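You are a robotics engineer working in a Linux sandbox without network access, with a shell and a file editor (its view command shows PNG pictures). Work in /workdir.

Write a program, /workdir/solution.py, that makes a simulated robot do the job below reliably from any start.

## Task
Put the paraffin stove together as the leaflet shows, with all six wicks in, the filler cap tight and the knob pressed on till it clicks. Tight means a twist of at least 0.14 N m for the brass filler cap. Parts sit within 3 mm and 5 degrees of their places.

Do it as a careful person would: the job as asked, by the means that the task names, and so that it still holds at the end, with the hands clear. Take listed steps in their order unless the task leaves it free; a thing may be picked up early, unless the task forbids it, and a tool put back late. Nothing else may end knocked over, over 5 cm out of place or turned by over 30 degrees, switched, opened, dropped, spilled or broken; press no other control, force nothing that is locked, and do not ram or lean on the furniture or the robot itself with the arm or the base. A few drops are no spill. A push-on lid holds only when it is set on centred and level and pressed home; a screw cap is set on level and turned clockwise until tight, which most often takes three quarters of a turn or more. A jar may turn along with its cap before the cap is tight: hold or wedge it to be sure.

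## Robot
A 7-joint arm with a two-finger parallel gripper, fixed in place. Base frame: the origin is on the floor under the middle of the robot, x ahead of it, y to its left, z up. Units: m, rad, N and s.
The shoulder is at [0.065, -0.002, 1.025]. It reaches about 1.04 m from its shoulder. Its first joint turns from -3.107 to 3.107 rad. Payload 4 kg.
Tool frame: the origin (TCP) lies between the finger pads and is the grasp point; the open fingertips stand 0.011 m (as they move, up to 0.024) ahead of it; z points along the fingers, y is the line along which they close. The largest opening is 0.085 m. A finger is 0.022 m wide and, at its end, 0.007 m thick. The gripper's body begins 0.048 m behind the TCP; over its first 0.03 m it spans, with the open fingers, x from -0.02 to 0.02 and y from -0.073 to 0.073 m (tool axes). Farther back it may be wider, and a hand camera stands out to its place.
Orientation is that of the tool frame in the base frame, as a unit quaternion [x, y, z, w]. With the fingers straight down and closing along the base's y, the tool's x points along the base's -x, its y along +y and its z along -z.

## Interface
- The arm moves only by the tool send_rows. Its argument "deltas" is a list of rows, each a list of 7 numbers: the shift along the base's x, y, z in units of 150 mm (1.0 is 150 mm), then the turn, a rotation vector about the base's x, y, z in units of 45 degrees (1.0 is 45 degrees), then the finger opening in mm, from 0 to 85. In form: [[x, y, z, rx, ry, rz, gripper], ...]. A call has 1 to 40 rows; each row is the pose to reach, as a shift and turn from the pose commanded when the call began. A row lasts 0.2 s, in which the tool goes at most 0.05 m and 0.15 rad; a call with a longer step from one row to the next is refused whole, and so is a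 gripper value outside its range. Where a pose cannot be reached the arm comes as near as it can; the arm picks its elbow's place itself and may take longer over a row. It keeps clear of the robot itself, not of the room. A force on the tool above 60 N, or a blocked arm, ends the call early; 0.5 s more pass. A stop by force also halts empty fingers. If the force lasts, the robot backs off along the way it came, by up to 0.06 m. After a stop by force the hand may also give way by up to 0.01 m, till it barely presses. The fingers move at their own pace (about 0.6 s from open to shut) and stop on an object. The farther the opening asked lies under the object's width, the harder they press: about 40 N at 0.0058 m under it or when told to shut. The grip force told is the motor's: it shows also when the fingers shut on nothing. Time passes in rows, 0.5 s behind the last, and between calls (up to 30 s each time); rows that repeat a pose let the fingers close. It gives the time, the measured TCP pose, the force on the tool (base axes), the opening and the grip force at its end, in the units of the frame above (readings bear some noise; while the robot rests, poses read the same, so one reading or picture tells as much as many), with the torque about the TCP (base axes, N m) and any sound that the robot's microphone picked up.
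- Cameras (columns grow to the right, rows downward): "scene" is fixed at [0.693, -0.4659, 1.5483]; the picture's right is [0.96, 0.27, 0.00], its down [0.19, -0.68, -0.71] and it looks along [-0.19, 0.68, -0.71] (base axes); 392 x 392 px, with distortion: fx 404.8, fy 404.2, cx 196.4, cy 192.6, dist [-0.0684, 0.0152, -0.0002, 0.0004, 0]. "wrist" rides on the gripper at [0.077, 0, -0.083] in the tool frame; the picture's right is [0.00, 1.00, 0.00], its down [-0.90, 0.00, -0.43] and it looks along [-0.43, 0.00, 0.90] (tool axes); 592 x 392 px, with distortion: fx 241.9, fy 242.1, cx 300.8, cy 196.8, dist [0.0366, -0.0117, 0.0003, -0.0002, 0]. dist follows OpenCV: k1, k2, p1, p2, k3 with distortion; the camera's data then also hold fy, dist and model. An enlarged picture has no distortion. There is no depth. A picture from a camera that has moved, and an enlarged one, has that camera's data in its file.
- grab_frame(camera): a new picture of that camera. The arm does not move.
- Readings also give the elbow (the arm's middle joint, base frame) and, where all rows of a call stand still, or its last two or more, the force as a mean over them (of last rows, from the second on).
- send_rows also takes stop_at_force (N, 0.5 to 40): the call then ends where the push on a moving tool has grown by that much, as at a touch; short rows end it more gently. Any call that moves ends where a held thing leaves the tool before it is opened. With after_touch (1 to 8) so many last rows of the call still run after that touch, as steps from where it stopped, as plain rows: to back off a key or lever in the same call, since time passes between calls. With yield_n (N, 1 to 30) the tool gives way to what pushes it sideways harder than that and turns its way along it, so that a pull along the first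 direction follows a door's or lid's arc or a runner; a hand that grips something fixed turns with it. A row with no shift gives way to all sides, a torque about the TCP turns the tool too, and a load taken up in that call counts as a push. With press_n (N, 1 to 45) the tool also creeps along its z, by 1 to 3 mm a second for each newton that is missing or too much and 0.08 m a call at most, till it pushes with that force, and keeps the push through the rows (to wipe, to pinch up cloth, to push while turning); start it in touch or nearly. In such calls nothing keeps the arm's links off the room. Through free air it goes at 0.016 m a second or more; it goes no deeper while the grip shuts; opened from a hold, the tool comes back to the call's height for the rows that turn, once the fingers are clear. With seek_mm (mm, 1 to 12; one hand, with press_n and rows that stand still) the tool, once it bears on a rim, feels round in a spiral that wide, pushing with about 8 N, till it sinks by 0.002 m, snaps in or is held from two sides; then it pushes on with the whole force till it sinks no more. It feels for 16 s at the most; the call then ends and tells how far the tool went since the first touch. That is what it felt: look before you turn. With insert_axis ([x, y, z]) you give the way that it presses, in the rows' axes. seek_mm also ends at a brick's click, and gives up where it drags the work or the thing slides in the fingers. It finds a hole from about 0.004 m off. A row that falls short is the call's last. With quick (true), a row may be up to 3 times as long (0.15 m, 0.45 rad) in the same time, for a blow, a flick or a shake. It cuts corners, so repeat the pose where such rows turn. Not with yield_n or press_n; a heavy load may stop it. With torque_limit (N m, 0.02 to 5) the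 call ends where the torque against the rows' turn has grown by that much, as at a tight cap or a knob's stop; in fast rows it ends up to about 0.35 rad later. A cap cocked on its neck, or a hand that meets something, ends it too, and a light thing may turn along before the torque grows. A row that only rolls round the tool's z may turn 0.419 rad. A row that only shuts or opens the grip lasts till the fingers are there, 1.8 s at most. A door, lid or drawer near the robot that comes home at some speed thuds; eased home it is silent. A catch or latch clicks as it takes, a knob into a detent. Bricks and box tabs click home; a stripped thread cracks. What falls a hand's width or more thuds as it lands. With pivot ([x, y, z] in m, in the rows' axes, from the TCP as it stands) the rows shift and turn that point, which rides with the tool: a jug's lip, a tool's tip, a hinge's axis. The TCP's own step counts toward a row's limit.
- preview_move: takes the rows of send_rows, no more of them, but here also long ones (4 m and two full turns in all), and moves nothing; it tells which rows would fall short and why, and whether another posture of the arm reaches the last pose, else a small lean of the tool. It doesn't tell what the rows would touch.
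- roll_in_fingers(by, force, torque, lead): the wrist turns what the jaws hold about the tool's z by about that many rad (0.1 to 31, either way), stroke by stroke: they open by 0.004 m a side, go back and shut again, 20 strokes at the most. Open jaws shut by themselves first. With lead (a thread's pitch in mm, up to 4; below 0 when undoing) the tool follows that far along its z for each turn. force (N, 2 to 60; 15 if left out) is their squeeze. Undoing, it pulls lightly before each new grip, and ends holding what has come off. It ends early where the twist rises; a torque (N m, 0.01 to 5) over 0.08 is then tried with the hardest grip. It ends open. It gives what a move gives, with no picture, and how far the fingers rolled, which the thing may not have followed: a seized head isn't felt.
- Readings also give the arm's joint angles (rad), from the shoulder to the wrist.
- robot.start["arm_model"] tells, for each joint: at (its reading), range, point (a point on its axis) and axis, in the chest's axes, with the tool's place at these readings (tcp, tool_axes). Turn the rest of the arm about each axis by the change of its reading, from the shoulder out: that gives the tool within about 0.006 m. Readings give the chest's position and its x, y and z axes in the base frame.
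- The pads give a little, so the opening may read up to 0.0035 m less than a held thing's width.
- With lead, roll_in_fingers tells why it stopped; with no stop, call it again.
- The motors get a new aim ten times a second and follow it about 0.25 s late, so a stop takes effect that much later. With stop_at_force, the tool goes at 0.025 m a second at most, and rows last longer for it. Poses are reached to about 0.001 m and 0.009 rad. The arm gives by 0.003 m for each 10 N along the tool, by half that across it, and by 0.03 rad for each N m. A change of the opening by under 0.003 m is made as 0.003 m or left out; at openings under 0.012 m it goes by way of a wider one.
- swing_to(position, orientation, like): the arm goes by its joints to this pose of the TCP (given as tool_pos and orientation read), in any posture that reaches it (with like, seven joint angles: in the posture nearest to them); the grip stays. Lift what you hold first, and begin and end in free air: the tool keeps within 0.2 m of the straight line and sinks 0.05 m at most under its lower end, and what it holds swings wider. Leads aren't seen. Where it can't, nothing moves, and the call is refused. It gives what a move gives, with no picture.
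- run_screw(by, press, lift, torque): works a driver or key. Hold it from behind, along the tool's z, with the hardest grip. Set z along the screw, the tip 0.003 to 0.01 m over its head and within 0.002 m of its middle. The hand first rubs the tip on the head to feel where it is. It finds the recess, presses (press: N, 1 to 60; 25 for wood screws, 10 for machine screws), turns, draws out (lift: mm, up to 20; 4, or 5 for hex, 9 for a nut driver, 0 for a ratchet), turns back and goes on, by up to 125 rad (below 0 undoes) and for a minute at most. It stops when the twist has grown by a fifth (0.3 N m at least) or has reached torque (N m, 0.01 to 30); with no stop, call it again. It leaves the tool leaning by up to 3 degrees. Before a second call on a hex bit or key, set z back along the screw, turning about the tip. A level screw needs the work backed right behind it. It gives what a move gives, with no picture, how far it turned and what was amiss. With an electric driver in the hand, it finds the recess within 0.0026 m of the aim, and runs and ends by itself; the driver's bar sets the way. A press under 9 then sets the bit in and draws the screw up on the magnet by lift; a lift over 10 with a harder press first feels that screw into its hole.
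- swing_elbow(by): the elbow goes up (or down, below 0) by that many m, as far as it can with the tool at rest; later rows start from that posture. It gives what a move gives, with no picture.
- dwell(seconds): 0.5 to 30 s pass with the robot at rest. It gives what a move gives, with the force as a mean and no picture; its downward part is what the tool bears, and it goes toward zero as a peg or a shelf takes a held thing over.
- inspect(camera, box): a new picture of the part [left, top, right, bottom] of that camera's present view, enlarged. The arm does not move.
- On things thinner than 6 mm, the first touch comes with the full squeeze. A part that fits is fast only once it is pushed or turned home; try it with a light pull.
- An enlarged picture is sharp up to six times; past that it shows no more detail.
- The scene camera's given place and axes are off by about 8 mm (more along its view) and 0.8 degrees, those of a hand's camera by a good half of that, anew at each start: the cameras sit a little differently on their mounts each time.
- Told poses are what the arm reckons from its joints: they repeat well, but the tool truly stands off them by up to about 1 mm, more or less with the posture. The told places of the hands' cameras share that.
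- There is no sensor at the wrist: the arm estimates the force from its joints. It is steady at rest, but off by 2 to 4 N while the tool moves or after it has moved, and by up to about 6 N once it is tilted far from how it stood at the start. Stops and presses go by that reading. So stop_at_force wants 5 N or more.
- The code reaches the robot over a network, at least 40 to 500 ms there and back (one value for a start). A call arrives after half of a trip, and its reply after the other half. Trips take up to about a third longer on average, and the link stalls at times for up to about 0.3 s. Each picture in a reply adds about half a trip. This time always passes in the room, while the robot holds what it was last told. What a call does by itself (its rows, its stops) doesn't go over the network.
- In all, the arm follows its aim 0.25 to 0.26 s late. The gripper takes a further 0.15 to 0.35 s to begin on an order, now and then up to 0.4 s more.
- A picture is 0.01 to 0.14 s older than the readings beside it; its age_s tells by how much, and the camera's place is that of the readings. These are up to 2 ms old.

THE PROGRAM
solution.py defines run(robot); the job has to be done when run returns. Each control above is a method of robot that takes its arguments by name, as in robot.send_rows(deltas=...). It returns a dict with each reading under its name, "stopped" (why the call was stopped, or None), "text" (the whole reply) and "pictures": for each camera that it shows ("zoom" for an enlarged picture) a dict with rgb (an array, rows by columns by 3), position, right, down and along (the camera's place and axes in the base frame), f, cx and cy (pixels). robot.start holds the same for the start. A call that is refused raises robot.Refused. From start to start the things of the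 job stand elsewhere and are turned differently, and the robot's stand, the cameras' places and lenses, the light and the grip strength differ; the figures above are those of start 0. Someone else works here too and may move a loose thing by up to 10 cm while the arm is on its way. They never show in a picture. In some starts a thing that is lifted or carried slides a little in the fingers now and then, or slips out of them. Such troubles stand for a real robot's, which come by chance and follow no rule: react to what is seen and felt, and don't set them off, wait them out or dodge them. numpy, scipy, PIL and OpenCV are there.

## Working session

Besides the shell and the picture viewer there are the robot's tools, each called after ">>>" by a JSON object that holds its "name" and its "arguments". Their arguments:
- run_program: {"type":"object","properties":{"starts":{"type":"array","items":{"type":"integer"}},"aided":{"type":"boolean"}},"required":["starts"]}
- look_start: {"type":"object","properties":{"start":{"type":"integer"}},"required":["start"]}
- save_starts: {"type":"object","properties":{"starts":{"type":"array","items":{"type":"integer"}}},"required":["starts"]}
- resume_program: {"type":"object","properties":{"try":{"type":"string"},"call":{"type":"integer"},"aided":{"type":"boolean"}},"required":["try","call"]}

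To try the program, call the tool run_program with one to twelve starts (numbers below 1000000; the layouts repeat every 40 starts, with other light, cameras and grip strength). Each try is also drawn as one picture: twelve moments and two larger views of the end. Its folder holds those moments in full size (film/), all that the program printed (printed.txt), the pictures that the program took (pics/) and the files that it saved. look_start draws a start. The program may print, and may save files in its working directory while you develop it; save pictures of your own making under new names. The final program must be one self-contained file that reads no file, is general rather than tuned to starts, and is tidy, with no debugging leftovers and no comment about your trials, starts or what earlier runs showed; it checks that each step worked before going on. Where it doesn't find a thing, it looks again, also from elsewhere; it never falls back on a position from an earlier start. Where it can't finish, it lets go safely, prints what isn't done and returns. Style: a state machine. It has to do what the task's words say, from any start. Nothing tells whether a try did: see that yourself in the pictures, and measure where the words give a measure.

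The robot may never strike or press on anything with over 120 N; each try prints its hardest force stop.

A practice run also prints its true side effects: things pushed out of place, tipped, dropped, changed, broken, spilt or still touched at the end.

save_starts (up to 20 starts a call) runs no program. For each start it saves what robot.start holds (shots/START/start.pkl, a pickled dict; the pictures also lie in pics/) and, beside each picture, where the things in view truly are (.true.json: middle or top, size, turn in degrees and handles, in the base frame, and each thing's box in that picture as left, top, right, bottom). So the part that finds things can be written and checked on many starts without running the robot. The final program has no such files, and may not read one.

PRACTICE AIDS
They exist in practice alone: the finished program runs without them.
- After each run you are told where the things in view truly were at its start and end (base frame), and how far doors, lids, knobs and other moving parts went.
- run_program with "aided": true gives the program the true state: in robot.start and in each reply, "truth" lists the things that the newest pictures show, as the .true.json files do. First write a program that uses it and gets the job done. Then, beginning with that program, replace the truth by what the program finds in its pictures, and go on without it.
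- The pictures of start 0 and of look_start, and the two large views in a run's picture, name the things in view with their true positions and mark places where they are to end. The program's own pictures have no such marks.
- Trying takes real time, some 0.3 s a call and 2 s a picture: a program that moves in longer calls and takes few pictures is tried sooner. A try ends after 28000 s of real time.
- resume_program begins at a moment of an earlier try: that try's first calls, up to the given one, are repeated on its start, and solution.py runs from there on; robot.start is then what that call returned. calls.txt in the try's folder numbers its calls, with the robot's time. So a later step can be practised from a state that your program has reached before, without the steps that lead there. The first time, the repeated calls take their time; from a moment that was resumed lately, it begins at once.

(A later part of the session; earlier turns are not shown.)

```bash
cd /workdir && cp -r src src_v5 && wc -l src/*.py && cat mk.sh && cat exp/hooks.py && cat exp/drops.py
```

```text
    22 src/a_head.py
   178 src/b_geom.py
   322 src/c_shapes.py
   341 src/d_view.py
   245 src/e_arm.py
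   451 src/f_room.py
   315 src/g_eyes.py
   397 src/h_job.py
  2271 total
#!/bin/bash
cd /workdir; cat src/*.py "$@" > solution.py; python -c "import solution"


# ======== development hooks
import pickle, time, functools, sys
np.set_printoptions(precision=1, suppress=True, linewidth=200)
DEV = dict(job=None, n=0, log=[], photos=[], t0=time.process_time(), clock=0, calls=0, drop=None, drops={}, skip=False, rng=np.random.default_rng(1))
def _pose_txt(p):
    if p is None: return 'None'
    j = DEV['job']; z = j.room.table
    return '(%.1f %.1f %.1f) tilt %.1f dir %.0f yaw %.1f' % (p[0,3]*1e3, p[1,3]*1e3, (p[2,3]-z)*1e3, tilt_of(p)/DEG, bearing(axis(p))/DEG, yaw(p)/DEG)
def _snap(job):
    r = job.room; T = [r.tank, r.rack, *r.parts]
    return dict(mount=job.arm.mount.offset, table=r.table, opening=job.arm.opening, tool=job.arm.tool, width=job.arm.width, done=job.steps_done, part=T.index(job.part) if job.part in T else None,
        things=[(None if t.pose is None else t.pose.copy(), T.index(t.base) if t.base else None, [s is t.step for s in STEPS].index(True) if t.step else None) for t in T])
def _state(name):
    f = getattr(Job, name)
    @functools.wraps(f)
    def g(self, *a):
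        DEV['job'] = self
        print('>>', name, self.step.kind.name if self.steps_done < len(STEPS) else '', 't=%.0f cpu=%.0f call=%d' % (DEV['clock'], time.process_time()-DEV['t0'], DEV['calls']))
        if name in ('choose_part', 'approach'): DEV['log'].append(dict(what=name, snap=_snap(self), call=DEV['calls']))
        return f(self, *a)
    setattr(Job, name, g)
for _n in 'find_tank survey choose_part search approach make_room shove take_hold carry line_up lower let_go set_down press_knob tighten_cap recover give_up finish'.split(): _state(_n)
_read0 = Arm._read
def _read(self, r):
    DEV['clock'] = r.get('clock', 0); DEV['q'] = r.get('joint angles')
    extra = [l for l in r.get('text','').split('\n') if l and l.split(':')[0] not in ('clock','tool_pos','orientation','wrist_force','moment','gripper_width','grasp_force','joint angles','elbow','chest position','chest axes','mean force') and 'joints allow' not in l]
    if r.get('stopped') or r.get('heard') or ('out of reach' in r.get('text','') and 'short by' in r['text']):
        print('   !!', (r.get('stopped') or '').replace('the force on the tool changed by as much as was asked; the commanded pose now lies on the row\'s line, as far along as the tool got','TOUCH'), '|', r.get('heard'), '| F', np.array(r['wrist_force']), 'w %.1f' % (r['gripper_width']*1e3), 'tcp', np.array(r['tool_pos'])*1e3, 'q', np.array(r['joint angles']), [e[:190] for e in extra if not e.startswith(('stopped','heard','stops so'))])
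    return _read0(self, r)
Arm._read = _read
_photo0 = Arm.photo
def _photo(self, *a, **k):
    v = _photo0(self, *a, **k); v.n = DEV['n']; DEV['n'] += 1; DEV['photos'].append(dict(tool=v.tool, width=v.width, truth=DEV.get('truth'), clock=DEV['clock'], tag=DEV.get('tag')))
    return v
Arm.photo = _photo
TN = {'knob':'red wick knob','filler cap':'brass filler cap','wick':'cotton wick','inner sleeve':'inner burner sleeve','outer sleeve':'outer burner sleeve','chimney':'green chimney','leg':'stove leg','top ring':'black top ring','pan support':'pan support','tank':'stove tank'}
def _true(kind, pose):
    T = DEV.get('truth') or []
    T = T.get('things', []) if isinstance(T, dict) else T
    L = [t for t in T if t['name'] == TN[kind.name]]
    if not L or pose is None: return ''
    c = apply(pose, kind.shape.middle)
    t = min(L, key=lambda t: norm(t['centre'] - c))
    return '| T-e %s tilt %s yaw %s' % ((t['centre'] - c) * 1e3, t['tilt'], t['yaw'])
def _keep(name, *results):
    f = globals()[name]
    def g(*a, **k):
        r = f(*a, **k); DEV.setdefault('r_' + name, []).append(r); return r
    globals()[name] = g
_keep('fit'); _keep('settle')
def _eye(name, report):
    f = getattr(Eyes, name)
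    def g(self, *a, **k):
        job = DEV['job']; snap = _snap(job); n0 = DEV['n']; DEV['r_fit'] = []; DEV['r_settle'] = []; t0 = time.process_time()
        r = f(self, *a, **k)
        ns = [v.n for v in a[1]] if name == 'locate' else list(range(n0, DEV['n']))
        print('     ', name, 'v', ns, report(self, r, *a))
        DEV['log'].append(dict(what=name, snap=snap, after=_snap(job), views=ns, args=[x for x in a if isinstance(x, np.ndarray)], result=tuple(r) if isinstance(r, Match) else r, call=DEV['calls']))
        return r
    setattr(Eyes, name, g)
_eye('measure_loose', lambda e, r, p: 'score %.2f %s %s' % (DEV['r_settle'][-1].score, _pose_txt(DEV['r_settle'][-1].pose), _true(p.kind, DEV['r_settle'][-1].pose)))
_eye('measure_stove', lambda e, r, *a: 'scores %s %s %s' % (' '.join('%.2f' % m.score for m in DEV['r_settle']), _pose_txt(e.room.tank.pose), _true(TANK, e.room.tank.pose)))
_eye('measure_held', lambda e, r, p, h: '%s %s change %s %.1fdeg w %.1f %s' % (' '.join('%.2f/%.0f' % (m.score, m.merit) for m in DEV['r_fit'][:3]), 'SLID' * int(r[1]), (origin(e.arm.tool @ r[0]) - origin(e.arm.tool @ h)) * 1e3, turn_along([r[0], h]) / DEG, e.arm.width * 1e3, _true(p.kind, e.arm.tool @ r[0])))
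_eye('measure_seated', lambda e, r, p, *a: '%s score %.2f off %s tilt %.1f yaw %.1f %s' % (' '.join('%.2f/%.0f' % (m.score, m.merit) for m in DEV['r_fit']), r.score, (origin(r.pose) - origin(e.room.seat(DEV['job'].step))) * 1e3, tilt_of(r.pose) / DEG, wrap(yaw(r.pose) - yaw(e.room.tank.pose), p.kind.symmetry or 1e-3) / DEG, _true(p.kind, r.pose)))
_eye('locate', lambda e, r, p, *a: 'candidates %d cpu %.0f' % (len(r), time.process_time() - DEV['t0']))
_eye('confirm', lambda e, r, p, *a: 'LOCATE %s score %.2f size %.0f %s %s' % (p.kind.name, r.score, r.size, _pose_txt(r.pose), _true(p.kind, r.pose)))
def _tool_txt(t): return 'rel %.0f pitch %.0f roll %.0f' % (wrap(heading_of(t)-azimuth_of(origin(t)))/DEG, pitch_of(t)/DEG, np.arcsin(t[2,1])/DEG)
_bg0 = Planner.best_grip
def _bg(self):
    c, g = _bg0(self)
    if g is not None: print('      grip cost %.2f' % c, g.family, _tool_txt(g.tool), 'crowd %.1f' % self.crowding(g.tool, g.opening), 'open %.0f' % ((g.opening - g.width) * 1e3), _pose_txt(self.part.pose))
    return c, g
Planner.best_grip = _bg
_bs0 = Planner.best_setting
def _bs(self, held, width, bound=np.inf, aside=False):
    c, s = _bs0(self, held, width, bound, aside)
    if s is not None and np.isinf(bound): print('      setting cost %.2f' % c, 'seat' if s.on_seat else 'ASIDE', _tool_txt(s.tool), _pose_txt(s.tool @ held))
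    return c, s
Planner.best_setting = _bs
_sh0 = Planner.best_shove
def _sh(self):
    t = _sh0(self)
    if t is not None: print('      SHOVE', _tool_txt(t[0]), origin(t[0]) * 1e3, (origin(t[1]) - origin(t[0])) * 1e3)
    return t
Planner.best_shove = _sh
_route0 = route
def route(start, goal, balls, columns, table, spacing, ground=None):
    way = _route0(start, goal, balls, columns, table, spacing, ground)
    job = DEV['job']
    if ground:
        DEV['log'].append(dict(what='route', snap=_snap(job), way=np.array(way), load=balls[-1], goal=goal))
        key = job.steps_done
        if DEV['drops'].get(key, 0) > 0:
            pts = [origin(start) + UP * h for h in np.arange(0, way[0][2,3] - start[2,3], .016)] + [origin(p) for p in way]
            pts = [p for p in pts if p[2] > start[2,3] + 0.05] or pts[-1:]
            DEV['drop'] = pts[DEV['rng'].integers(len(pts))]
    return way
_send0 = Arm._send
def _send(self, poses, **o):
    if DEV['drop'] is not None and self.holding:
        hit = [k for k, p in enumerate(poses) if norm(origin(p) - DEV['drop']) < 0.016]
        if hit:
            k = max(hit[0] - 1, 0); poses = (poses + poses[-1:] * 3)[:k + 4][:40]; DEV['drop'] = None; DEV['drops'][DEV['job'].steps_done] -= 1
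            rows = [[*(origin(p) - origin(self.aim)) / 0.15, *rotvec_of(p @ inverse(self.aim)) / (np.pi / 4), 0 if i < k else min(self.width * 1e3 + 14, 85)] for i, p in enumerate(poses)]
            self.holding = False; self._read(self.robot.send_rows(deltas=np.array(rows).tolist())); self._read(self.robot.dwell(seconds=.6)); self.opening = self.width
            print('   DROPPED on purpose at', origin(self.tool) * 1e3); raise Slipped('dropped on purpose')
    return _send0(self, poses, **o)
Arm._send = _send
class _Counter:
    def __init__(s, r): s._r = r
    def __getattr__(s, n):
        a = getattr(s._r, n)
        if n in ('Refused', 'start'): return a
        def f(**k):
            DEV['calls'] += 1
            r = a(**k)
            if r.get('truth') is not None: DEV['truth'] = r['truth']
            return r
        return f
_give0 = Job.give_up
def _give(self):
    if not DEV['skip'] or self.part is None or self.step.kind in (RING, PAN): return _give0(self)
    if self.step.kind is LEG: STEPS[14:] = []
    if self.waiting: self.part = self.waiting
    print('SKIPPING', self.step.kind.name); _give0(self)
    if self.arm.holding: self.release()
    self.part.lose(); self.part.kind = RACK; self.steps_done += 1
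    return self.choose_part
Job.give_up = _give
def run(robot):
    try:
        job = Job(_Counter(robot)); DEV['job'] = job
        DEV['rng'] = np.random.default_rng(int(abs(robot.start['tool_pos'][0]) * 1e6) + DEV.get('seed', 0))
        job.run()
    except Exception:
        import traceback; traceback.print_exc(file=sys.stdout); print('CRASH')
    finally:
        r = job.room
        pickle.dump(dict(log=DEV['log'], photos=DEV['photos'], clutter=r.clutter, free=r.free, map_points=r.map_points, cam=job.arm.camera_in_tool), open('log.pkl', 'wb'))
        print(' ' * 3000)

DEV['drops'] = {k: 1 for k in range(16)}; DEV['skip'] = True; DEV['seed'] = 0
```

```bash
cd /workdir && cat src/h_job.py
```

```text
# ---------------------------------------------------------------- the job

CAP_TORQUE, CAP_LEAD = 0.25, 2.0    # N m, mm
MOST_TRIES = 16                     # for one step


class Hopeless(Exception):
    """The job cannot be finished."""


class Job:
    """The state machine. Each state is a method that gives the next state, or None at the end."""

    def __init__(self, robot):
        self.robot = robot
        self.arm, self.room = Arm(robot), Room()
        self.eyes = Eyes(self.arm, self.room)
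        self.surveys = self.steps_done = 0
        self.part = self.grip = None
        self.waiting = None     # the step's own part, while another one is taken out of its way
        self.gripped = None     # the part's pose in the tool's frame when it was gripped, or after it last slid
        self.held = None        # the same, as last measured
        self.tries = self.detours = self.misses = 0
        self.failed = []        # tool poses that have gone wrong in this step
        self.target = None      # the tool pose that the hand is on its way to
        self.trouble = None

    @property
    def step(self):
        return STEPS[self.steps_done]

    def run(self):
        state = self.find_tank
        while state:
            try:
                state = state()
            except (Trouble, self.robot.Refused) as trouble:
                print(f"{state.__name__}: {trouble}")
                self.trouble, state = trouble, self.again(self.recover)
            except Hopeless as reason:
                print(f"{state.__name__}: {reason}")
                state = self.give_up

    def again(self, state):
        """The state with which to try once more, unless the step has been tried too often."""
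        self.tries += 1
        return state if self.tries < MOST_TRIES else self.give_up

    def planner(self):
        return Planner(self.room, self.part, None if self.waiting else self.step, self.failed, self.detours)

    # ---- finding the things

    def find_tank(self):
        arm, eyes, room = self.arm, self.eyes, self.room
        room.tank.pose = None
        arm.move(within_reach(moved(arm.tool, UP * max(room.table + 0.42 - arm.tool[2, 3], 0))))
        all_round = [at_height(SHOULDER + 0.55 * compass(angle * DEG), room.table) for angle in (45, 0, 90, -45, -90)]
        for place in eyes.green_places(arm.scene()) + all_round:
            arm.swing_to(viewpoint(place, 0.42, azimuth_of(place), arm, room))
            room.tank.pose = eyes.spot_tank()
            if room.tank.pose is not None and eyes.calibrate():
                return self.survey
        raise Hopeless("the tank is not to be seen")

    def survey(self):
        room = self.room
        self.eyes.survey(self.surveys)
        self.surveys += 1
        missing = any(thing.pose is None for thing in (room.rack, *room.parts))
        return self.survey if missing and self.surveys < 3 else self.choose_part

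    def choose_part(self):
        """Takes up the next step with the part of its kind that is easiest to get at."""
        room = self.room
        self.tries, self.detours, self.failed, self.waiting = 0, 0, [], None
        if self.steps_done == len(STEPS):
            return self.finish
        for part in room.seated():
            if part.step is self.step:
                self.part = part
                return self.fasten
        known = [part for part in room.loose(self.step.kind) if part.pose is not None]
        if not known:
            self.part = room.loose(self.step.kind)[0]
            return self.search
        self.part = min(known, key=lambda part: flat_distance(part.middle, room.tank.middle))
        return self.approach

    def search(self):
        """Finds a part that is not where it was thought to be."""
        room, part = self.room, self.part
        if part.base is room.rack and self.eyes.follow_rack():
            return self.approach
        part.lose()
        self.eyes.find_stove()
        if not self.eyes.search(part):
            raise Hopeless(f"the {part.kind.name} is not to be seen")
        for step in room.open_steps(part.kind):
            if room.is_on_seat(part.pose, step):
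                part.base, part.step = room.tank, step
                return self.fasten if step is self.step else self.choose_part
        if flat_distance(part.middle, room.tank.middle) < 0.1 and part.middle[2] > room.table + 0.05:
            part.base = room.tank
        return self.approach

    # ---- taking a part to its seat

    def approach(self):
        """Goes to the part, and measures it from high above and from near by."""
        arm, eyes, part = self.arm, self.eyes, self.part
        self.grip = self.planner().best_grip()[1]
        if self.grip is None:
            return self.make_room
        self.target, on_part = self.grip.tool, inverse(part.pose) @ self.grip.tool
        arm.opening = self.grip.opening
        eyes.cruise_over(drawn_back(self.target, 0.045))
        if eyes.measure_loose(part):
            arm.move(drawn_back(part.pose @ on_part, 0.045), step=0.018)
            if eyes.measure_loose(part):
                self.target = part.pose @ on_part
                return self.take_hold
        raise Trouble(f"the {part.kind.name} is not where it was")

    def make_room(self):
        """Frees a part that the hand cannot get at: another that stands round it is set aside, or it is shoved."""
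        part = self.part
        around = [other for other in self.room.loose() if other is not part and other.pose is not None
                  and flat_distance(other.middle, part.middle) < 0.75 * other.shape.extent - part.shape.extent / 2]
        if around and not self.waiting:
            self.waiting, self.part = part, around[0]
            return self.again(self.approach)
        return self.shove

    def shove(self):
        """Pushes the part with the shut fingers to where there is more room."""
        arm, tools = self.arm, self.planner().best_shove()
        if tools is None:
            raise Hopeless(f"the {self.part.kind.name} lies where the hand cannot get at it")
        self.target, arm.opening = tools[0], 0
        self.eyes.cruise_over(drawn_back(self.target, 0.04))
        arm.move(drawn_back(self.target, 0.04), step=0.018)
        self.reach(self.target)
        arm.feel(tools[1])
        arm.move(within_reach(drawn_back(arm.tool, 0.04)), step=0.01)
        self.failed.append(self.target)
        return self.again(self.search)

    def reach(self, tool):
        """Goes gently to a pose at which the fingertips may just touch something."""
        arm = self.arm
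        if arm.feel(tool, 8):
            if norm(origin(tool) - origin(arm.tool)) > 3 * MM:
                raise Trouble("the hand met something")
            arm.nudge(UP * 0.8 * MM)

    def take_hold(self):
        arm, part, tool, width = self.arm, self.part, self.target, self.grip.width
        arm.move(drawn_back(tool, 0.03))
        self.reach(tool)
        arm.set_opening(0)
        if not max(width - 3 * MM, 0.8 * MM) < arm.width < width + 3 * MM:
            raise Trouble(f"the fingers did not close on the {part.kind.name}")
        self.held = moved(inverse(arm.tool) @ tool, origin(inverse(arm.tool) @ tool) * (0, -1, 0)) @ self.grip.held
        arm.holding, arm.sounds, part.base, self.gripped, self.misses = True, [], None, self.held, 0
        return self.carry

    def check_hold(self):
        """Measures the part in the hand. Tells whether it still sits there about as it did."""
        before = self.held
        self.held, has_slid = self.eyes.measure_held(self.part, self.gripped)
        self.gripped = self.held if has_slid else self.gripped
        self.part.pose = self.arm.tool @ self.held
        return self.part.shape.apart(before, self.held) < 6 * MM

    def lift_toward(self, planner):
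        """Lifts the part, and takes it toward the target till it is high enough. Gives the rest of the way."""
        arm, room, shape = self.arm, self.room, self.part.shape
        load = apply(self.held, np.vstack([shape.skin, shape.middle]))
        balls = np.vstack([hand_balls(arm.width), np.c_[load, np.full(len(load), 2 * MM)]])
        stove_top = max(thing.skin[:, 2].max() for thing in (room.tank, *room.seated())) + 4 * MM
        columns = np.vstack([columns_over(planner.rods), [*room.tank.middle[:2], 0.16, stove_top]])
        way = route(arm.tool, self.target, balls, columns, room.table, 0.016, planner.ground)
        summit = int(np.argmax([pose[2, 3] > way[-1][2, 3] - 2 * MM for pose in way]))
        lifts = np.arange(0.02, way[0][2, 3] - arm.tool[2, 3] - 0.02, 0.02)
        arm.move(*[within_reach(moved(arm.tool, UP * lift), origin(self.held)) for lift in lifts], way[0], step=0.012)
        if summit:
            arm.move(*way[1:summit + 1], step=0.03)
        return way[summit:]

    def carry(self):
        """Takes the part over its seat or its resting place, with a look at it before it passes over the stove."""
        planner = self.planner()
        setting = (planner.best_setting(self.held, self.grip.width, aside=self.misses > 2)[1]
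                   or planner.best_setting(self.held, self.grip.width)[1])
        if setting is None:
            raise Hopeless(f"there is no way to set the {self.part.kind.name} down")
        self.target = setting.tool
        way = self.lift_toward(planner)
        if not self.check_hold():
            return self.again(self.carry)
        self.arm.travel(way, step=0.03)
        return self.line_up if setting.on_seat else self.set_down

    def tool_for(self, height):
        """The tool pose that holds the part level and straight over its seat, its foot at this height."""
        pose, seat = self.target @ self.held, self.room.seat(self.step)
        pose = turned(pose, swing(axis(pose), UP), origin(pose))
        if self.part.kind.symmetry:
            pose = turned(pose, UP * wrap(yaw(seat) - yaw(pose), self.part.kind.symmetry), origin(pose))
        return moved(pose, at_height(origin(seat), self.room.table + height) - origin(pose)) @ inverse(self.held)

    def line_up(self):
        """Brings the part just over its guide, measuring it and the stove till they agree."""
        arm, room, part, step = self.arm, self.room, self.part, self.step
        for _ in range(6):
            planned, steady = origin(room.seat(step)), self.check_hold()
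            if not self.eyes.measure_stove(planned):
                raise Trouble("the tank is not where it was")
            if not steady or flat_distance(planned, origin(room.seat(step))) > 0.012:
                return self.again(self.carry)
            wanted = self.tool_for((step.entry + 5) * MM)
            off = origin(wanted @ self.held) - origin(part.pose)
            if norm(off[:2]) < 1.2 * MM and abs(off[2]) < 4 * MM and tilt_of(part.pose) < 1.2 * DEG:
                break
            if off[2] < -6 * MM and norm(off[:2]) > 3 * MM:
                arm.move(moved(arm.tool, at_height(off, 0)), step=0.01)
            if arm.feel(wanted, 8):
                arm.rise(0.012)
        return self.lower

    def lower(self):
        """Lowers the part till it rests on its seat, or till it will slide home by itself."""
        arm, room, part, step = self.arm, self.room, self.part, self.step
        planned = (self.target @ self.held)[2, 3] - room.table
        seat = step.seat[2] * MM
        arm.feel(self.tool_for(np.clip(planned, seat + 1.5 * MM, seat + 21 * MM) if step.drop else seat - 2 * MM))
        part.pose = arm.tool @ self.held
        if part.pose[2, 3] - room.table < (step.entry - 6 if step.drop else step.seat[2] + 3.5) * MM:
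            return self.let_go
        arm.rise(room.table + (step.entry + 5) * MM - part.pose[2, 3])
        self.misses += 1
        return self.again(self.line_up if self.misses <= 2 else self.carry)

    def release(self):
        arm = self.arm
        arm.set_opening(self.grip.width + RELEASE_BY)
        arm.move(within_reach(drawn_back(arm.tool, 0.045)), step=0.01)

    def let_go(self):
        """Leaves the part on its seat and checks that it is there."""
        room, part = self.room, self.part
        self.release()
        part.pose = frame(origin(room.seat(self.step)), UP * yaw(part.pose))
        found = self.eyes.measure_seated(part)
        if found.score < STILL_THERE or not room.is_on_seat(found.pose, self.step):
            raise Trouble(f"the {part.kind.name} is not seen on its seat")
        part.pose, part.base, part.step = found.pose, room.tank, self.step
        return self.fasten

    def set_down(self):
        """Puts the part on bare table, to take a better hold of it or to have it out of the way."""
        self.arm.feel(moved(self.target, -UP * 3 * MM))
        if self.arm.tool[2, 3] > self.target[2, 3] + 8 * MM:
            raise Trouble(f"the {self.part.kind.name} met something on its way down")
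        self.part.pose = self.target @ self.held
        self.release()
        if self.waiting:
            self.part, self.waiting = self.waiting, None
            return self.again(self.search)
        self.detours += 1
        return self.again(self.approach)

    # ---- making the knob and the cap fast

    def fasten(self):
        return {KNOB: self.press_knob, CAP: self.tighten_cap}.get(self.part.kind, self.step_done)

    def fast_height(self):
        return self.room.table + (self.step.seat[2] - self.step.sink) * MM

    def go_over(self, point, opening, pitches):
        """Takes the hand over a point. Gives the steepest tool pose in reach that has the fingertips there."""
        arm, room = self.arm, self.room
        rods, balls = room.obstacles(without=[self.part]), hand_balls(opening)
        tools = [hand_down(point, azimuth_of(point) + turn, pitch) @ frame(-UP * fingertip(opening))
                 for pitch, turn in product(pitches, np.arange(-90, 91, 15) * DEG)]
        choices = [(strain(tool) + strain(moved(tool, UP * 0.03)) + 10 * pitch_of(tool), tool) for tool in tools]
        self.target = cheapest(choices, lambda tool: crowding(place_balls(tool, balls), rods, room.table))[1]
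        if self.target is None:
            raise Hopeless(f"the {self.part.kind.name} is out of reach")
        self.eyes.cruise_over(moved(self.target, UP * 0.03))
        return self.target

    def press_knob(self):
        """Presses on the knob with the shut fingertips, harder and harder and always straight down, till it clicks."""
        arm, part = self.arm, self.part
        if not arm.has_heard("snap"):
            arm.opening = 0
            tool = self.go_over(apply(part.pose, UP * 18 * MM), 0, np.arange(0, 21, 4) * DEG)
            if pitch_of(tool) > DEG:
                tool = moved(tool, compass(heading_of(tool)) * 8 * MM + UP * 0.011 * np.sin(pitch_of(tool)))
            arm.move(moved(tool, UP * 0.02), moved(tool, UP * 0.004), step=0.015)
            arm.nudge(np.zeros(3))
            rest, inward = arm.force.copy(), -compass(azimuth_of(origin(tool)))
            arm.feel(moved(tool, -UP * 0.004), 5)
            for push in (8, 14, 20, 26, 32, 38, 44, 50, 50):
                if not arm.has_heard("snap"):
                    missing = UP * push - (arm.force - rest)
                    arm.nudge((-missing * (0.3, 0.3, 0.65) + inward * missing[2] * 0.1) * MM)
            arm.rise(0.05)
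        if not arm.has_heard("snap"):
            raise Trouble("the knob did not click")
        part.pose[2, 3] = self.fast_height()
        return self.step_done

    def tighten_cap(self):
        """Screws the cap down till the twist says that it is tight, and sees that it has gone home."""
        arm, part = self.arm, self.part
        width = CAP.holds[0].width * MM
        arm.opening = width + OPEN_BY
        tool = self.go_over(apply(part.pose, UP * 3 * MM), width, [0])
        arm.move(moved(tool, UP * 0.018), step=0.015)
        if arm.feel(tool, 8):
            raise Trouble("the hand met something")
        tight = arm.screw(3.5, CAP_TORQUE, CAP_LEAD)
        arm.set_opening(width + OPEN_BY)
        arm.rise(0.045)
        part.pose[2, 3] = self.fast_height()
        if not tight or not self.eyes.measure_stove():
            raise Trouble("the cap did not get tight")
        found = self.eyes.measure_seated(part, play_up=2)
        if found.score < STILL_THERE or found.pose[2, 3] > self.fast_height() + 2.5 * MM:
            raise Trouble("the cap has not gone home")
        return self.step_done

    def step_done(self):
        self.steps_done += 1
        return self.choose_part

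    # ---- trouble, and the end

    def recover(self):
        """Backs away from what went wrong, and goes on with the part in the hand or looks for it again."""
        arm, part = self.arm, self.part
        if isinstance(self.trouble, Slipped):
            part.pose = arm.tool @ self.held
        elif self.target is not None:
            self.failed.append(self.target)
        if part is not None and not arm.holding and self.grip is not None:
            arm.set_opening(max(arm.opening, self.grip.width + RELEASE_BY))
            arm.follow([within_reach(drawn_back(arm.tool, 0.04))], 4 * MM, np.inf, stop_at_force=15)
        arm.rise(0.04)
        if isinstance(self.trouble, FellShort):
            arm.rise(max(self.room.table + 0.3 - arm.tool[2, 3], 0))
            arm.unwind()
        if part is None:
            return self.survey if self.surveys else self.find_tank
        self.misses += 1
        return self.carry if arm.holding else self.search

    def give_up(self):
        """Tells what is left undone, sets down what the hand holds and takes the hand clear."""
        arm = self.arm
        print("Not done:", ", ".join(step.kind.name for step in STEPS[self.steps_done:]))
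        for action in (self.go_aside, self.put_down, lambda: arm.rise(0.1)):
            try:
                action()
            except (Trouble, self.robot.Refused) as trouble:
                print(f"give_up: {trouble}")

    def go_aside(self):
        """Takes what the hand holds over bare table, if there is a place for it."""
        if self.arm.holding:
            planner = self.planner()
            setting = planner.best_setting(self.held, self.grip.width, aside=True)[1]
            if setting:
                self.target = setting.tool
                self.arm.move(*self.lift_toward(planner), step=0.03)

    def put_down(self):
        """Lowers what the hand holds till it rests on something, and lets go of it."""
        arm = self.arm
        if arm.holding:
            lowest = apply(arm.tool @ self.held, self.part.shape.skin)[:, 2].min()
            arm.feel(moved(arm.tool, UP * (self.room.table - 3 * MM - lowest)))
            self.release()

    def finish(self):
        self.arm.rise(0.08)
        print("The stove is complete.")


def run(robot):
    Job(robot).run()
```

```bash
cd /workdir && ./mk.sh exp/hooks.py && cat src/g_eyes.py
```

```text
# ---------------------------------------------------------------- looking for things

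SURE, LIKELY, STILL_THERE = 0.5, 0.3, 0.2   # scores at which a match counts, by how wide the search was


def search_step(kind):
    return float(np.clip(kind.shape.extent / 14, 2.5 * MM, 6 * MM))


def stances_of(kind, leaning):
    """The ways in which a thing rests on a bare table, or those in which it leans on something."""
    angle = 2 * search_step(kind) / kind.shape.extent
    tilts = np.multiply(kind.tilts, DEG)
    if leaning:
        tilts = [tilt for tilt in np.arange(angle, max(tilts.max(), 88 * DEG), angle)
                 if abs(tilts - tilt).min() > angle / 2]
    spins = np.arange(0, kind.symmetry, 8 * DEG) if kind.symmetry and not leaning else [0]
    return [turned(resting(kind.shape, direction * tilt), UP * turn, np.zeros(3))
            for tilt in tilts for direction in circle(int(2 * np.pi * np.sin(tilt) / angle) + 1) for turn in spins]


def levelled(kind, pose):
    """The pose at the tilt at which a thing rests on level ground, if there is such a tilt near its own."""
    for tilt in np.multiply(kind.tilts, DEG):
        if abs(tilt - tilt_of(pose)) < 15 * DEG:
            side = compass(bearing(axis(pose)) + np.pi / 2)
            return turned(pose, side * (tilt - tilt_of(pose)), apply(pose, kind.shape.middle))
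    return None


def turn_matters(kind, pose):
    return bool(kind.symmetry) or np.sin(tilt_of(pose)) > 0.1


class Eyes:
    """Keeps the room up to date with the cameras."""

    def __init__(self, arm, room):
        self.arm, self.room = arm, room

    def cruise_over(self, tool):
        """Takes the empty hand to above a pose, keeping over things even if they have been shifted."""
        arm, room = self.arm, self.room
        columns = np.vstack([columns_over(room.rods()) + (0, 0, 0.07, 0), columns_over(room.clutter) + (0, 0, 0.01, 0)])
        arm.travel(route(arm.tool, tool, hand_balls(arm.opening), columns, room.table, 0.04))

    def look_at(self, point, distance, turn=0.0, slant=16 * DEG):
        tool = viewpoint(point, distance, azimuth_of(point) + turn, self.arm, self.room, slant)
        self.cruise_over(tool)
        if norm(origin(tool) - origin(self.arm.tool)) > 5 * MM:
            self.arm.move(tool, step=0.02)

    def cells_round(self, centre, radius):
        """The squares of the table within reach and within this radius."""
        cells = grid(radius, CELL) + at_height(centre, self.room.table)
        return [cell for cell in cells
                if flat_distance(cell, centre) < radius + CELL / 2 and flat_distance(cell, SHOULDER) < 1.05]

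    # ---- the tank

    def green_places(self, view):
        """Where a picture shows large green things, the largest first."""
        green = COLOURS["green"](*cv2.split(view.smooth)).astype(np.uint8)
        green = cv2.morphologyEx(green, cv2.MORPH_CLOSE, np.ones((7, 7)))
        _, _, stats, centres = cv2.connectedComponentsWithStats(green)
        order = [k for k in np.argsort(-stats[:, cv2.CC_STAT_AREA]) if k and stats[k, cv2.CC_STAT_AREA] > 150]
        places = view.on_plane(centres[order], self.room.table + 0.06)
        return [place for place in places if 0.25 < flat_distance(place, SHOULDER) < 0.95][:3]

    def spot_tank(self):
        """Looks for the bare tank, at any height near the table's, among the green things in the wrist's view."""
        view = self.arm.photo()
        stances = [frame(UP * lift, UP * turn) for lift in (-0.025, 0, 0.025) for turn in turns_by(12 * DEG)]
        cells = [at_height(place, self.room.table) for place in self.green_places(view)]
        for rough in scan([view], TANK.shape, stances, cells, 3 * MM, 2):
            close = self.arm.photo(apply(rough.pose, TANK.shape.skin), 0.02)
            found = self.apparent_tank(close, rough.pose, (0, 120, 240))
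            if found.score > 0.45:
                return found.pose
        return None

    def apparent_tank(self, view, pose, turns=(0,)):
        """The pose at which the tank appears in one picture, whatever the error of the camera's mount."""
        poses = [moved(pose, UP * lift * MM) @ spin((turn + trim) * DEG)
                 for lift in (-12, -6, 0, 6, 12) for turn in turns for trim in (-4, 0, 4)]
        rough = best_match([view], TANK.shape, poses, grid(0.021, 1.5 * MM), 1.5 * MM)
        return fit([view], TANK.shape, rough.pose, (5, 5, 8, 1, 1, 3), reaches=(2, 1.5, 1, 0.6))

    def calibrate(self):
        """Sees the tank from several sides, and so learns the camera's mount and the table's height."""
        room, views, apparent = self.room, [], []
        for turn, distance, slant in ((0, 0.3, 48), (75, 0.26, 40), (0, 0.2, 0), (-75, 0.26, 40)):
            self.look_at(apply(room.tank.pose, UP * DECK * MM), distance, turn * DEG, slant * DEG)
            views.append(self.arm.photo(room.tank.skin, 0.012))
            apparent.append(self.apparent_tank(views[-1], room.tank.pose).pose)
        level = frame(origin(apparent[0]), UP * yaw(apparent[0]))
        found = fit(views, TANK.shape, level, (20, 20, 20, 0.05, 0.05, 3), apparent=apparent)
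        if min(match([view], TANK.shape, found.pose).score for view in views) < 0.55:
            self.arm.mount.offset = np.eye(4)
            return False
        room.tank.pose, room.table = found.pose, found.pose[2, 3]
        return True

    def stove_near(self, pose, views, reach):
        """The best match of the tank, with all that sits on it, near a pose."""
        room = self.room
        blockers = room.rods(without=[room.tank, *room.seated()])
        found = settle(views, room.stove(), pose, reach, 6 * DEG, blockers)
        if room.seated(RING):
            return found
        seated = [place_rods(found.pose @ inverse(room.tank.pose), part.rods) for part in room.seated()]
        bare = fit(views, TANK.shape, found.pose, (0.7, 0.7, 0.2, 0, 0, 0.5), blockers=np.vstack([blockers, *seated]),
                   reaches=(0.8, 0.5))
        return found._replace(pose=bare.pose)

    def measure_stove(self, spot=None):
        """Finds the tank again from where the hand is, with a closer look at a spot. Tells whether it is in view."""
        arm, room = self.arm, self.room
        views = [arm.photo(room.tank.skin, 0.01)] + ([] if spot is None else [arm.photo([spot], 0.04)])
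        found = self.stove_near(room.tank.pose, views, 8 * MM)
        if found.score < LIKELY:
            view = arm.photo()
            stances = [spin(yaw(room.tank.pose) + turn * DEG) for turn in range(-42, 43, 6)]
            cells, blockers = self.cells_round(room.tank.middle, CELL), room.rods(without=[room.tank, *room.seated()])
            rough = scan([view], room.stove(), stances, cells, 3 * MM, 4, blockers=blockers)
            other = best_of(self.stove_near(candidate.pose, [view], 5 * MM) for candidate in rough)
            if norm(origin(other.pose) - origin(found.pose)) > 6 * MM:
                other = self.stove_near(other.pose, [arm.photo(apply(other.pose, TANK.shape.skin), 0.01)], 5 * MM)
                found = other if other.score > found.score else found
        if found.score > 0.16:
            room.relocate(room.tank, frame(at_height(origin(found.pose), room.table), UP * yaw(found.pose)))
        return found.score > 0.16

    def find_stove(self):
        """Takes the empty hand over the stove and measures it, from other sides too if need be."""
        for turn, distance, slant in ((0, 0.3, 24), (60, 0.36, 32), (-60, 0.36, 32)):
            self.look_at(apply(self.room.tank.pose, UP * DECK * MM), distance, turn * DEG, slant * DEG)
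            if self.measure_stove():
                return
        raise Trouble("the tank is not to be seen")

    # ---- the loose parts

    def find_standing(self, thing, views, cells):
        """Searches these cells for a thing that stands upright on the table."""
        kind, room = thing.kind, self.room
        stances = [spin(turn) for turn in np.arange(0, kind.symmetry or 1e-6, 10 * DEG)]
        turn, step = (6 * DEG, 5 * MM) if kind.symmetry else (0, 2.5 * MM)
        found = [settle(views, kind.shape, rough.pose, 8 * MM, turn)
                 for rough in scan(views, kind.shape, stances, cells, step, 6 if kind is RACK else 3)]
        if kind is RACK:
            found = [rack._replace(score=0.1 + min(rack.score, self.contents_of(rack.pose, views))) for rack in found]
        best = clearest(other for other in found if room.has_space_for(thing, other.pose))
        if best.score > LIKELY:
            thing.pose = moved(best.pose, UP * (room.table - best.pose[2, 3]))

    def contents_of(self, rack, views):
        """The score of the clearest wick or leg in the holes of a rack at this pose."""
        return max(best_match(views, kind.shape, rack_holes(rack), grid(2 * MM, MM)).score for kind in (WICK, LEG))

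    def read_rack(self, turn):
        """Sees which holes of the rack hold legs and which wicks."""
        room, rack = self.room, self.room.rack
        across = wrap(yaw(rack.pose) + np.pi / 2 - azimuth_of(rack.middle), np.pi)
        self.look_at(apply(rack.pose, UP * 0.04), 0.3, across + turn)
        views = [self.arm.photo(np.vstack([rack.skin, rack.skin + UP * 0.13]), 0.005)]
        room.relocate(rack, settle(views, RACK.shape, rack.pose, 8 * MM, 4 * DEG).pose)
        for kind in (LEG, WICK):
            found = [settle(views, kind.shape, hole, 3 * MM, blockers=room.rods()) for hole in room.empty_holes()]
            wanted = [part for part in room.loose(kind) if part.pose is None]
            for part, best in zip(wanted, sorted(found, key=lambda other: -other.score)):
                if best.score > 0.18:
                    part.pose, part.base = best.pose, rack

    def follow_rack(self):
        """Measures the rack again, and takes along what stands in it. Tells whether it has been moved."""
        room, rack = self.room, self.room.rack
        self.look_at(rack.middle, 0.36)
        views, before = [self.arm.photo([rack.middle], 0.22)], rack.pose
        stances = [spin(yaw(before) + turn * DEG) for turn in range(-40, 41, 8)]
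        rough = scan(views, RACK.shape, stances, self.cells_round(rack.middle, CELL), 5 * MM, 3)
        found = clearest(settle(views, RACK.shape, other.pose, 8 * MM, 6 * DEG) for other in rough)
        if found.score > LIKELY and RACK.shape.apart(found.pose, before) > 6 * MM:
            room.relocate(rack, found.pose)
        return rack.pose is not before

    def table_places(self, offsets):
        """Places on the table, given by how far they lie to the left of the tank and beyond it; and the way beyond."""
        tank = origin(self.room.tank.pose)
        beyond = yaw(self.room.tank.pose) + np.pi / 2
        beyond = beyond if abs(wrap(beyond - azimuth_of(tank))) < 40 * DEG else azimuth_of(tank)
        return [tank + compass(beyond + np.pi / 2) * left + compass(beyond) * ahead for left, ahead in offsets], beyond

    def survey(self, round_number):
        """Looks over the table on both sides of the tank for all that is missing; each round from other places."""
        arm, room = self.arm, self.room
        shift = ((0, 0), (0.1, -0.08), (-0.1, 0.06))[round_number % 3]
        places, beyond = self.table_places(np.add([(0.33, 0.1), (0.1, 0.02), (-0.18, 0.07), (-0.4, 0.02)], shift))
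        wide, close = [], []
        for place in places:
            self.look_at(place, 0.44, beyond - azimuth_of(place))
            wide.append(arm.photo())
            close += [arm.photo([place + compass(beyond) * depth], 0.17) for depth in (-0.12, 0.08)]
        cells = [cell for cell in self.cells_round(room.tank.middle, 0.7)
                 if any(view.holds(view.project(cell), -40) for view in close)]
        for thing in (*room.loose(), room.rack):
            if thing.pose is None and thing.kind not in (WICK, LEG):
                self.find_standing(thing, close, cells)
        if room.rack.pose is not None and any(part.pose is None for part in room.loose(WICK) + room.loose(LEG)):
            self.read_rack((0, 40, -40)[round_number % 3] * DEG)
        room.map_clutter(wide)

    def look_round(self, place, margin, spread):
        """Pictures of a place from above and from two sides."""
        views = []
        for turn, slant in ((spread, 40), (0, 12), (-spread, 40)):
            self.look_at(place, 0.3, turn * DEG, slant * DEG)
            views.append(self.arm.photo([place], margin))
        return views

    def refine(self, part, views, poses, place, reach):
        """Matches of a part that lies about as in one of these poses, or in a nest within reach of a place."""
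        kind, shape, step, blockers = part.kind, part.shape, search_step(part.kind), self.room.rods()
        nested = [settle(views, shape, nest, 2 * MM, 2 * DEG * bool(kind.symmetry), blockers)
                  for nest in self.room.nests_for(kind) if flat_distance(origin(nest), place) < reach]
        found = [other._replace(size=1.1 * other.size) for other in nested]
        for pose in poses:
            askew = polish(views, shape, pose, step, np.arange(0, kind.symmetry or 1e-6, 4 * DEG), blockers)
            level = levelled(kind, askew.pose)
            loose = [askew._replace(size=0.9 * askew.size)]
            if level is not None:
                level = moved(level, UP * self.room.ground().lifts(shape.underside(level, 3 * MM))[0])
                loose.append(settle(views, shape, level, 2 * step, 4 * DEG * turn_matters(kind, level), blockers))
            found += [other for other in loose if self.room.has_space_for(part, other.pose)]
        return found

    def locate(self, part, views, place, rejected):
        """Poses near a place in which a part may lie, whatever it lies on; the clearest first."""
        shape, step, ground, found = part.shape, search_step(part.kind), self.room.ground(), []
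        for leaning in (False, True):
            rough = scan(views, shape, stances_of(part.kind, leaning), self.cells_round(place, CELL), step, 10, ground)
            found += self.refine(part, views, [other.pose for other in rough], place, 0 if leaning else 0.18)
            distinct = []
            for other in sorted(found, key=lambda other: -other.merit):
                taken = rejected + [apply(better.pose, shape.middle) for better in distinct]
                if other.score > STILL_THERE and all(norm(apply(other.pose, shape.middle) - at) > 0.02 for at in taken):
                    distinct.append(other)
            if any(other.score > SURE for other in distinct):
                break
        return [other.pose for other in sorted(distinct, key=lambda other: -other.score)]

    def confirm(self, part, pose):
        """The best match, in close pictures, of a part that seems to lie at a pose or the other way round."""
        shape, place = part.shape, apply(pose, part.shape.middle)
        views = self.look_round(place, 1.1 * shape.extent + 0.015, 55)
        flips = [shape.flipped(pose) @ frame(UP * shift * shape.extent / 6) for shift in (-1, 0, 1)]
        return clearest(best_of(self.refine(part, views, [start], place, 0.02))
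                        for start in [pose] + flips * (not part.kind.reversible))

    def search(self, part):
        """Looks for a part where it was last seen, then all over the table. Tells whether it has been found."""
        room, rejected, best = self.room, [], NO_MATCH
        places, _ = self.table_places(product((-0.42, -0.21, 0, 0.21, 0.42), (-0.1, 0.11)))
        if part.last_seen is not None:
            last = at_height(part.last_seen, room.table)
            places = [last, last] + sorted(places, key=lambda place: norm(place - last))
        for number, place in enumerate(places):
            if 0.25 < flat_distance(place, SHOULDER) < 0.95 and best.score < SURE:
                place = place + UP * (0.06 if flat_distance(place, room.tank.middle) < 0.12 else 0.02)
                views = self.look_round(place, 0.14, 30 if number == 1 else 75)
                for pose in self.locate(part, views, place, rejected)[:3]:
                    if best.score < SURE:
                        rejected.append(apply(pose, part.shape.middle))
                        best = clearest([best, self.confirm(part, pose)])
        part.pose = best.pose if best.score > 0.4 else None
        return part.pose is not None

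    def measure_loose(self, part):
        """Measures a loose part near its last place. Tells whether it is there, as far as the hand's shade lets."""
        views = [self.arm.photo(part.skin, 0.012)]
        turn = 4 * DEG * turn_matters(part.kind, part.pose)
        found = settle(views, part.shape, part.pose, 8 * MM, turn, self.room.rods(without=[part]))
        if found.score > STILL_THERE:
            part.pose = found.pose
        return found.score > STILL_THERE or views[0].rgb.mean() < 18

    def measure_held(self, part, gripped):
        """The pose in the tool's frame of a part that was gripped so, and whether it has slid in the fingers since."""
        arm, shape = self.arm, part.shape
        pose = arm.tool @ gripped
        pads = arm.tool @ frame(UP * (fingertip(arm.width) - GRIP_DEPTH), (0, -pitch_of(arm.tool), 0))
        views = [arm.photo(apply(pose, shape.skin), 0.014)]
        steady, rocked = (fit(views, shape, start, (0.7, 0.4, 0.2, 1.5, 2, 1.5), pads)
                          for start in (pose, hunt(views, shape, pose, (0, 0, 0, 4, 3, 6), pads).pose))
        steady = rocked if rocked.merit > 1.15 * steady.merit + 1 else steady
        starts = [turned(moved(pose, -UP * drop * MM), pads[:3, 1] * angle * DEG, origin(pads))
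                  for angle, drop in product(range(-28, 29, 14), (0, 12, 28))]
        slid = [hunt(views, shape, start, (2.5, 0, 8, 9, 8, 6), pads) for start in starts]
        slid = [other for other in slid if other.score > STILL_THERE
                and between_pads(apply(inverse(arm.tool) @ other.pose, shape.surface(3 * MM)), arm.width).any()]
        slid = best_of(fit(views, shape, other.pose, (0.8, 0.6, 2, 1.5, 3, 1.5), pads)
                       for other in sorted(slid, key=lambda other: -other.merit)[:3])
        return inverse(arm.tool) @ (slid if slid.beats(steady) else steady).pose, slid.beats(steady)

    def measure_seated(self, part, play_up=0.2):
        """The best match of a part that should lie on its seat, but may have got caught over it."""
        views, blockers = [self.arm.photo(part.skin, 0.01)], self.room.rods(without=[part])
        shape, turn = part.shape, 2 * bool(part.kind.symmetry)
        rough = match(views, shape, part.pose, grid(4 * MM, MM), MM, blockers)
        home = fit(views, shape, rough.pose, (1, 1, play_up, 1, 1, turn), blockers=blockers)
        rough = hunt(views, shape, moved(part.pose, UP * 6 * MM), (4, 4, 7, 7, 7, 2 * turn), part.pose, blockers)
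        caught = fit(views, shape, rough.pose, (1, 1, 1, 1, 1, turn), blockers=blockers)
        return caught if caught.beats(home) and home.score < SURE else home
```

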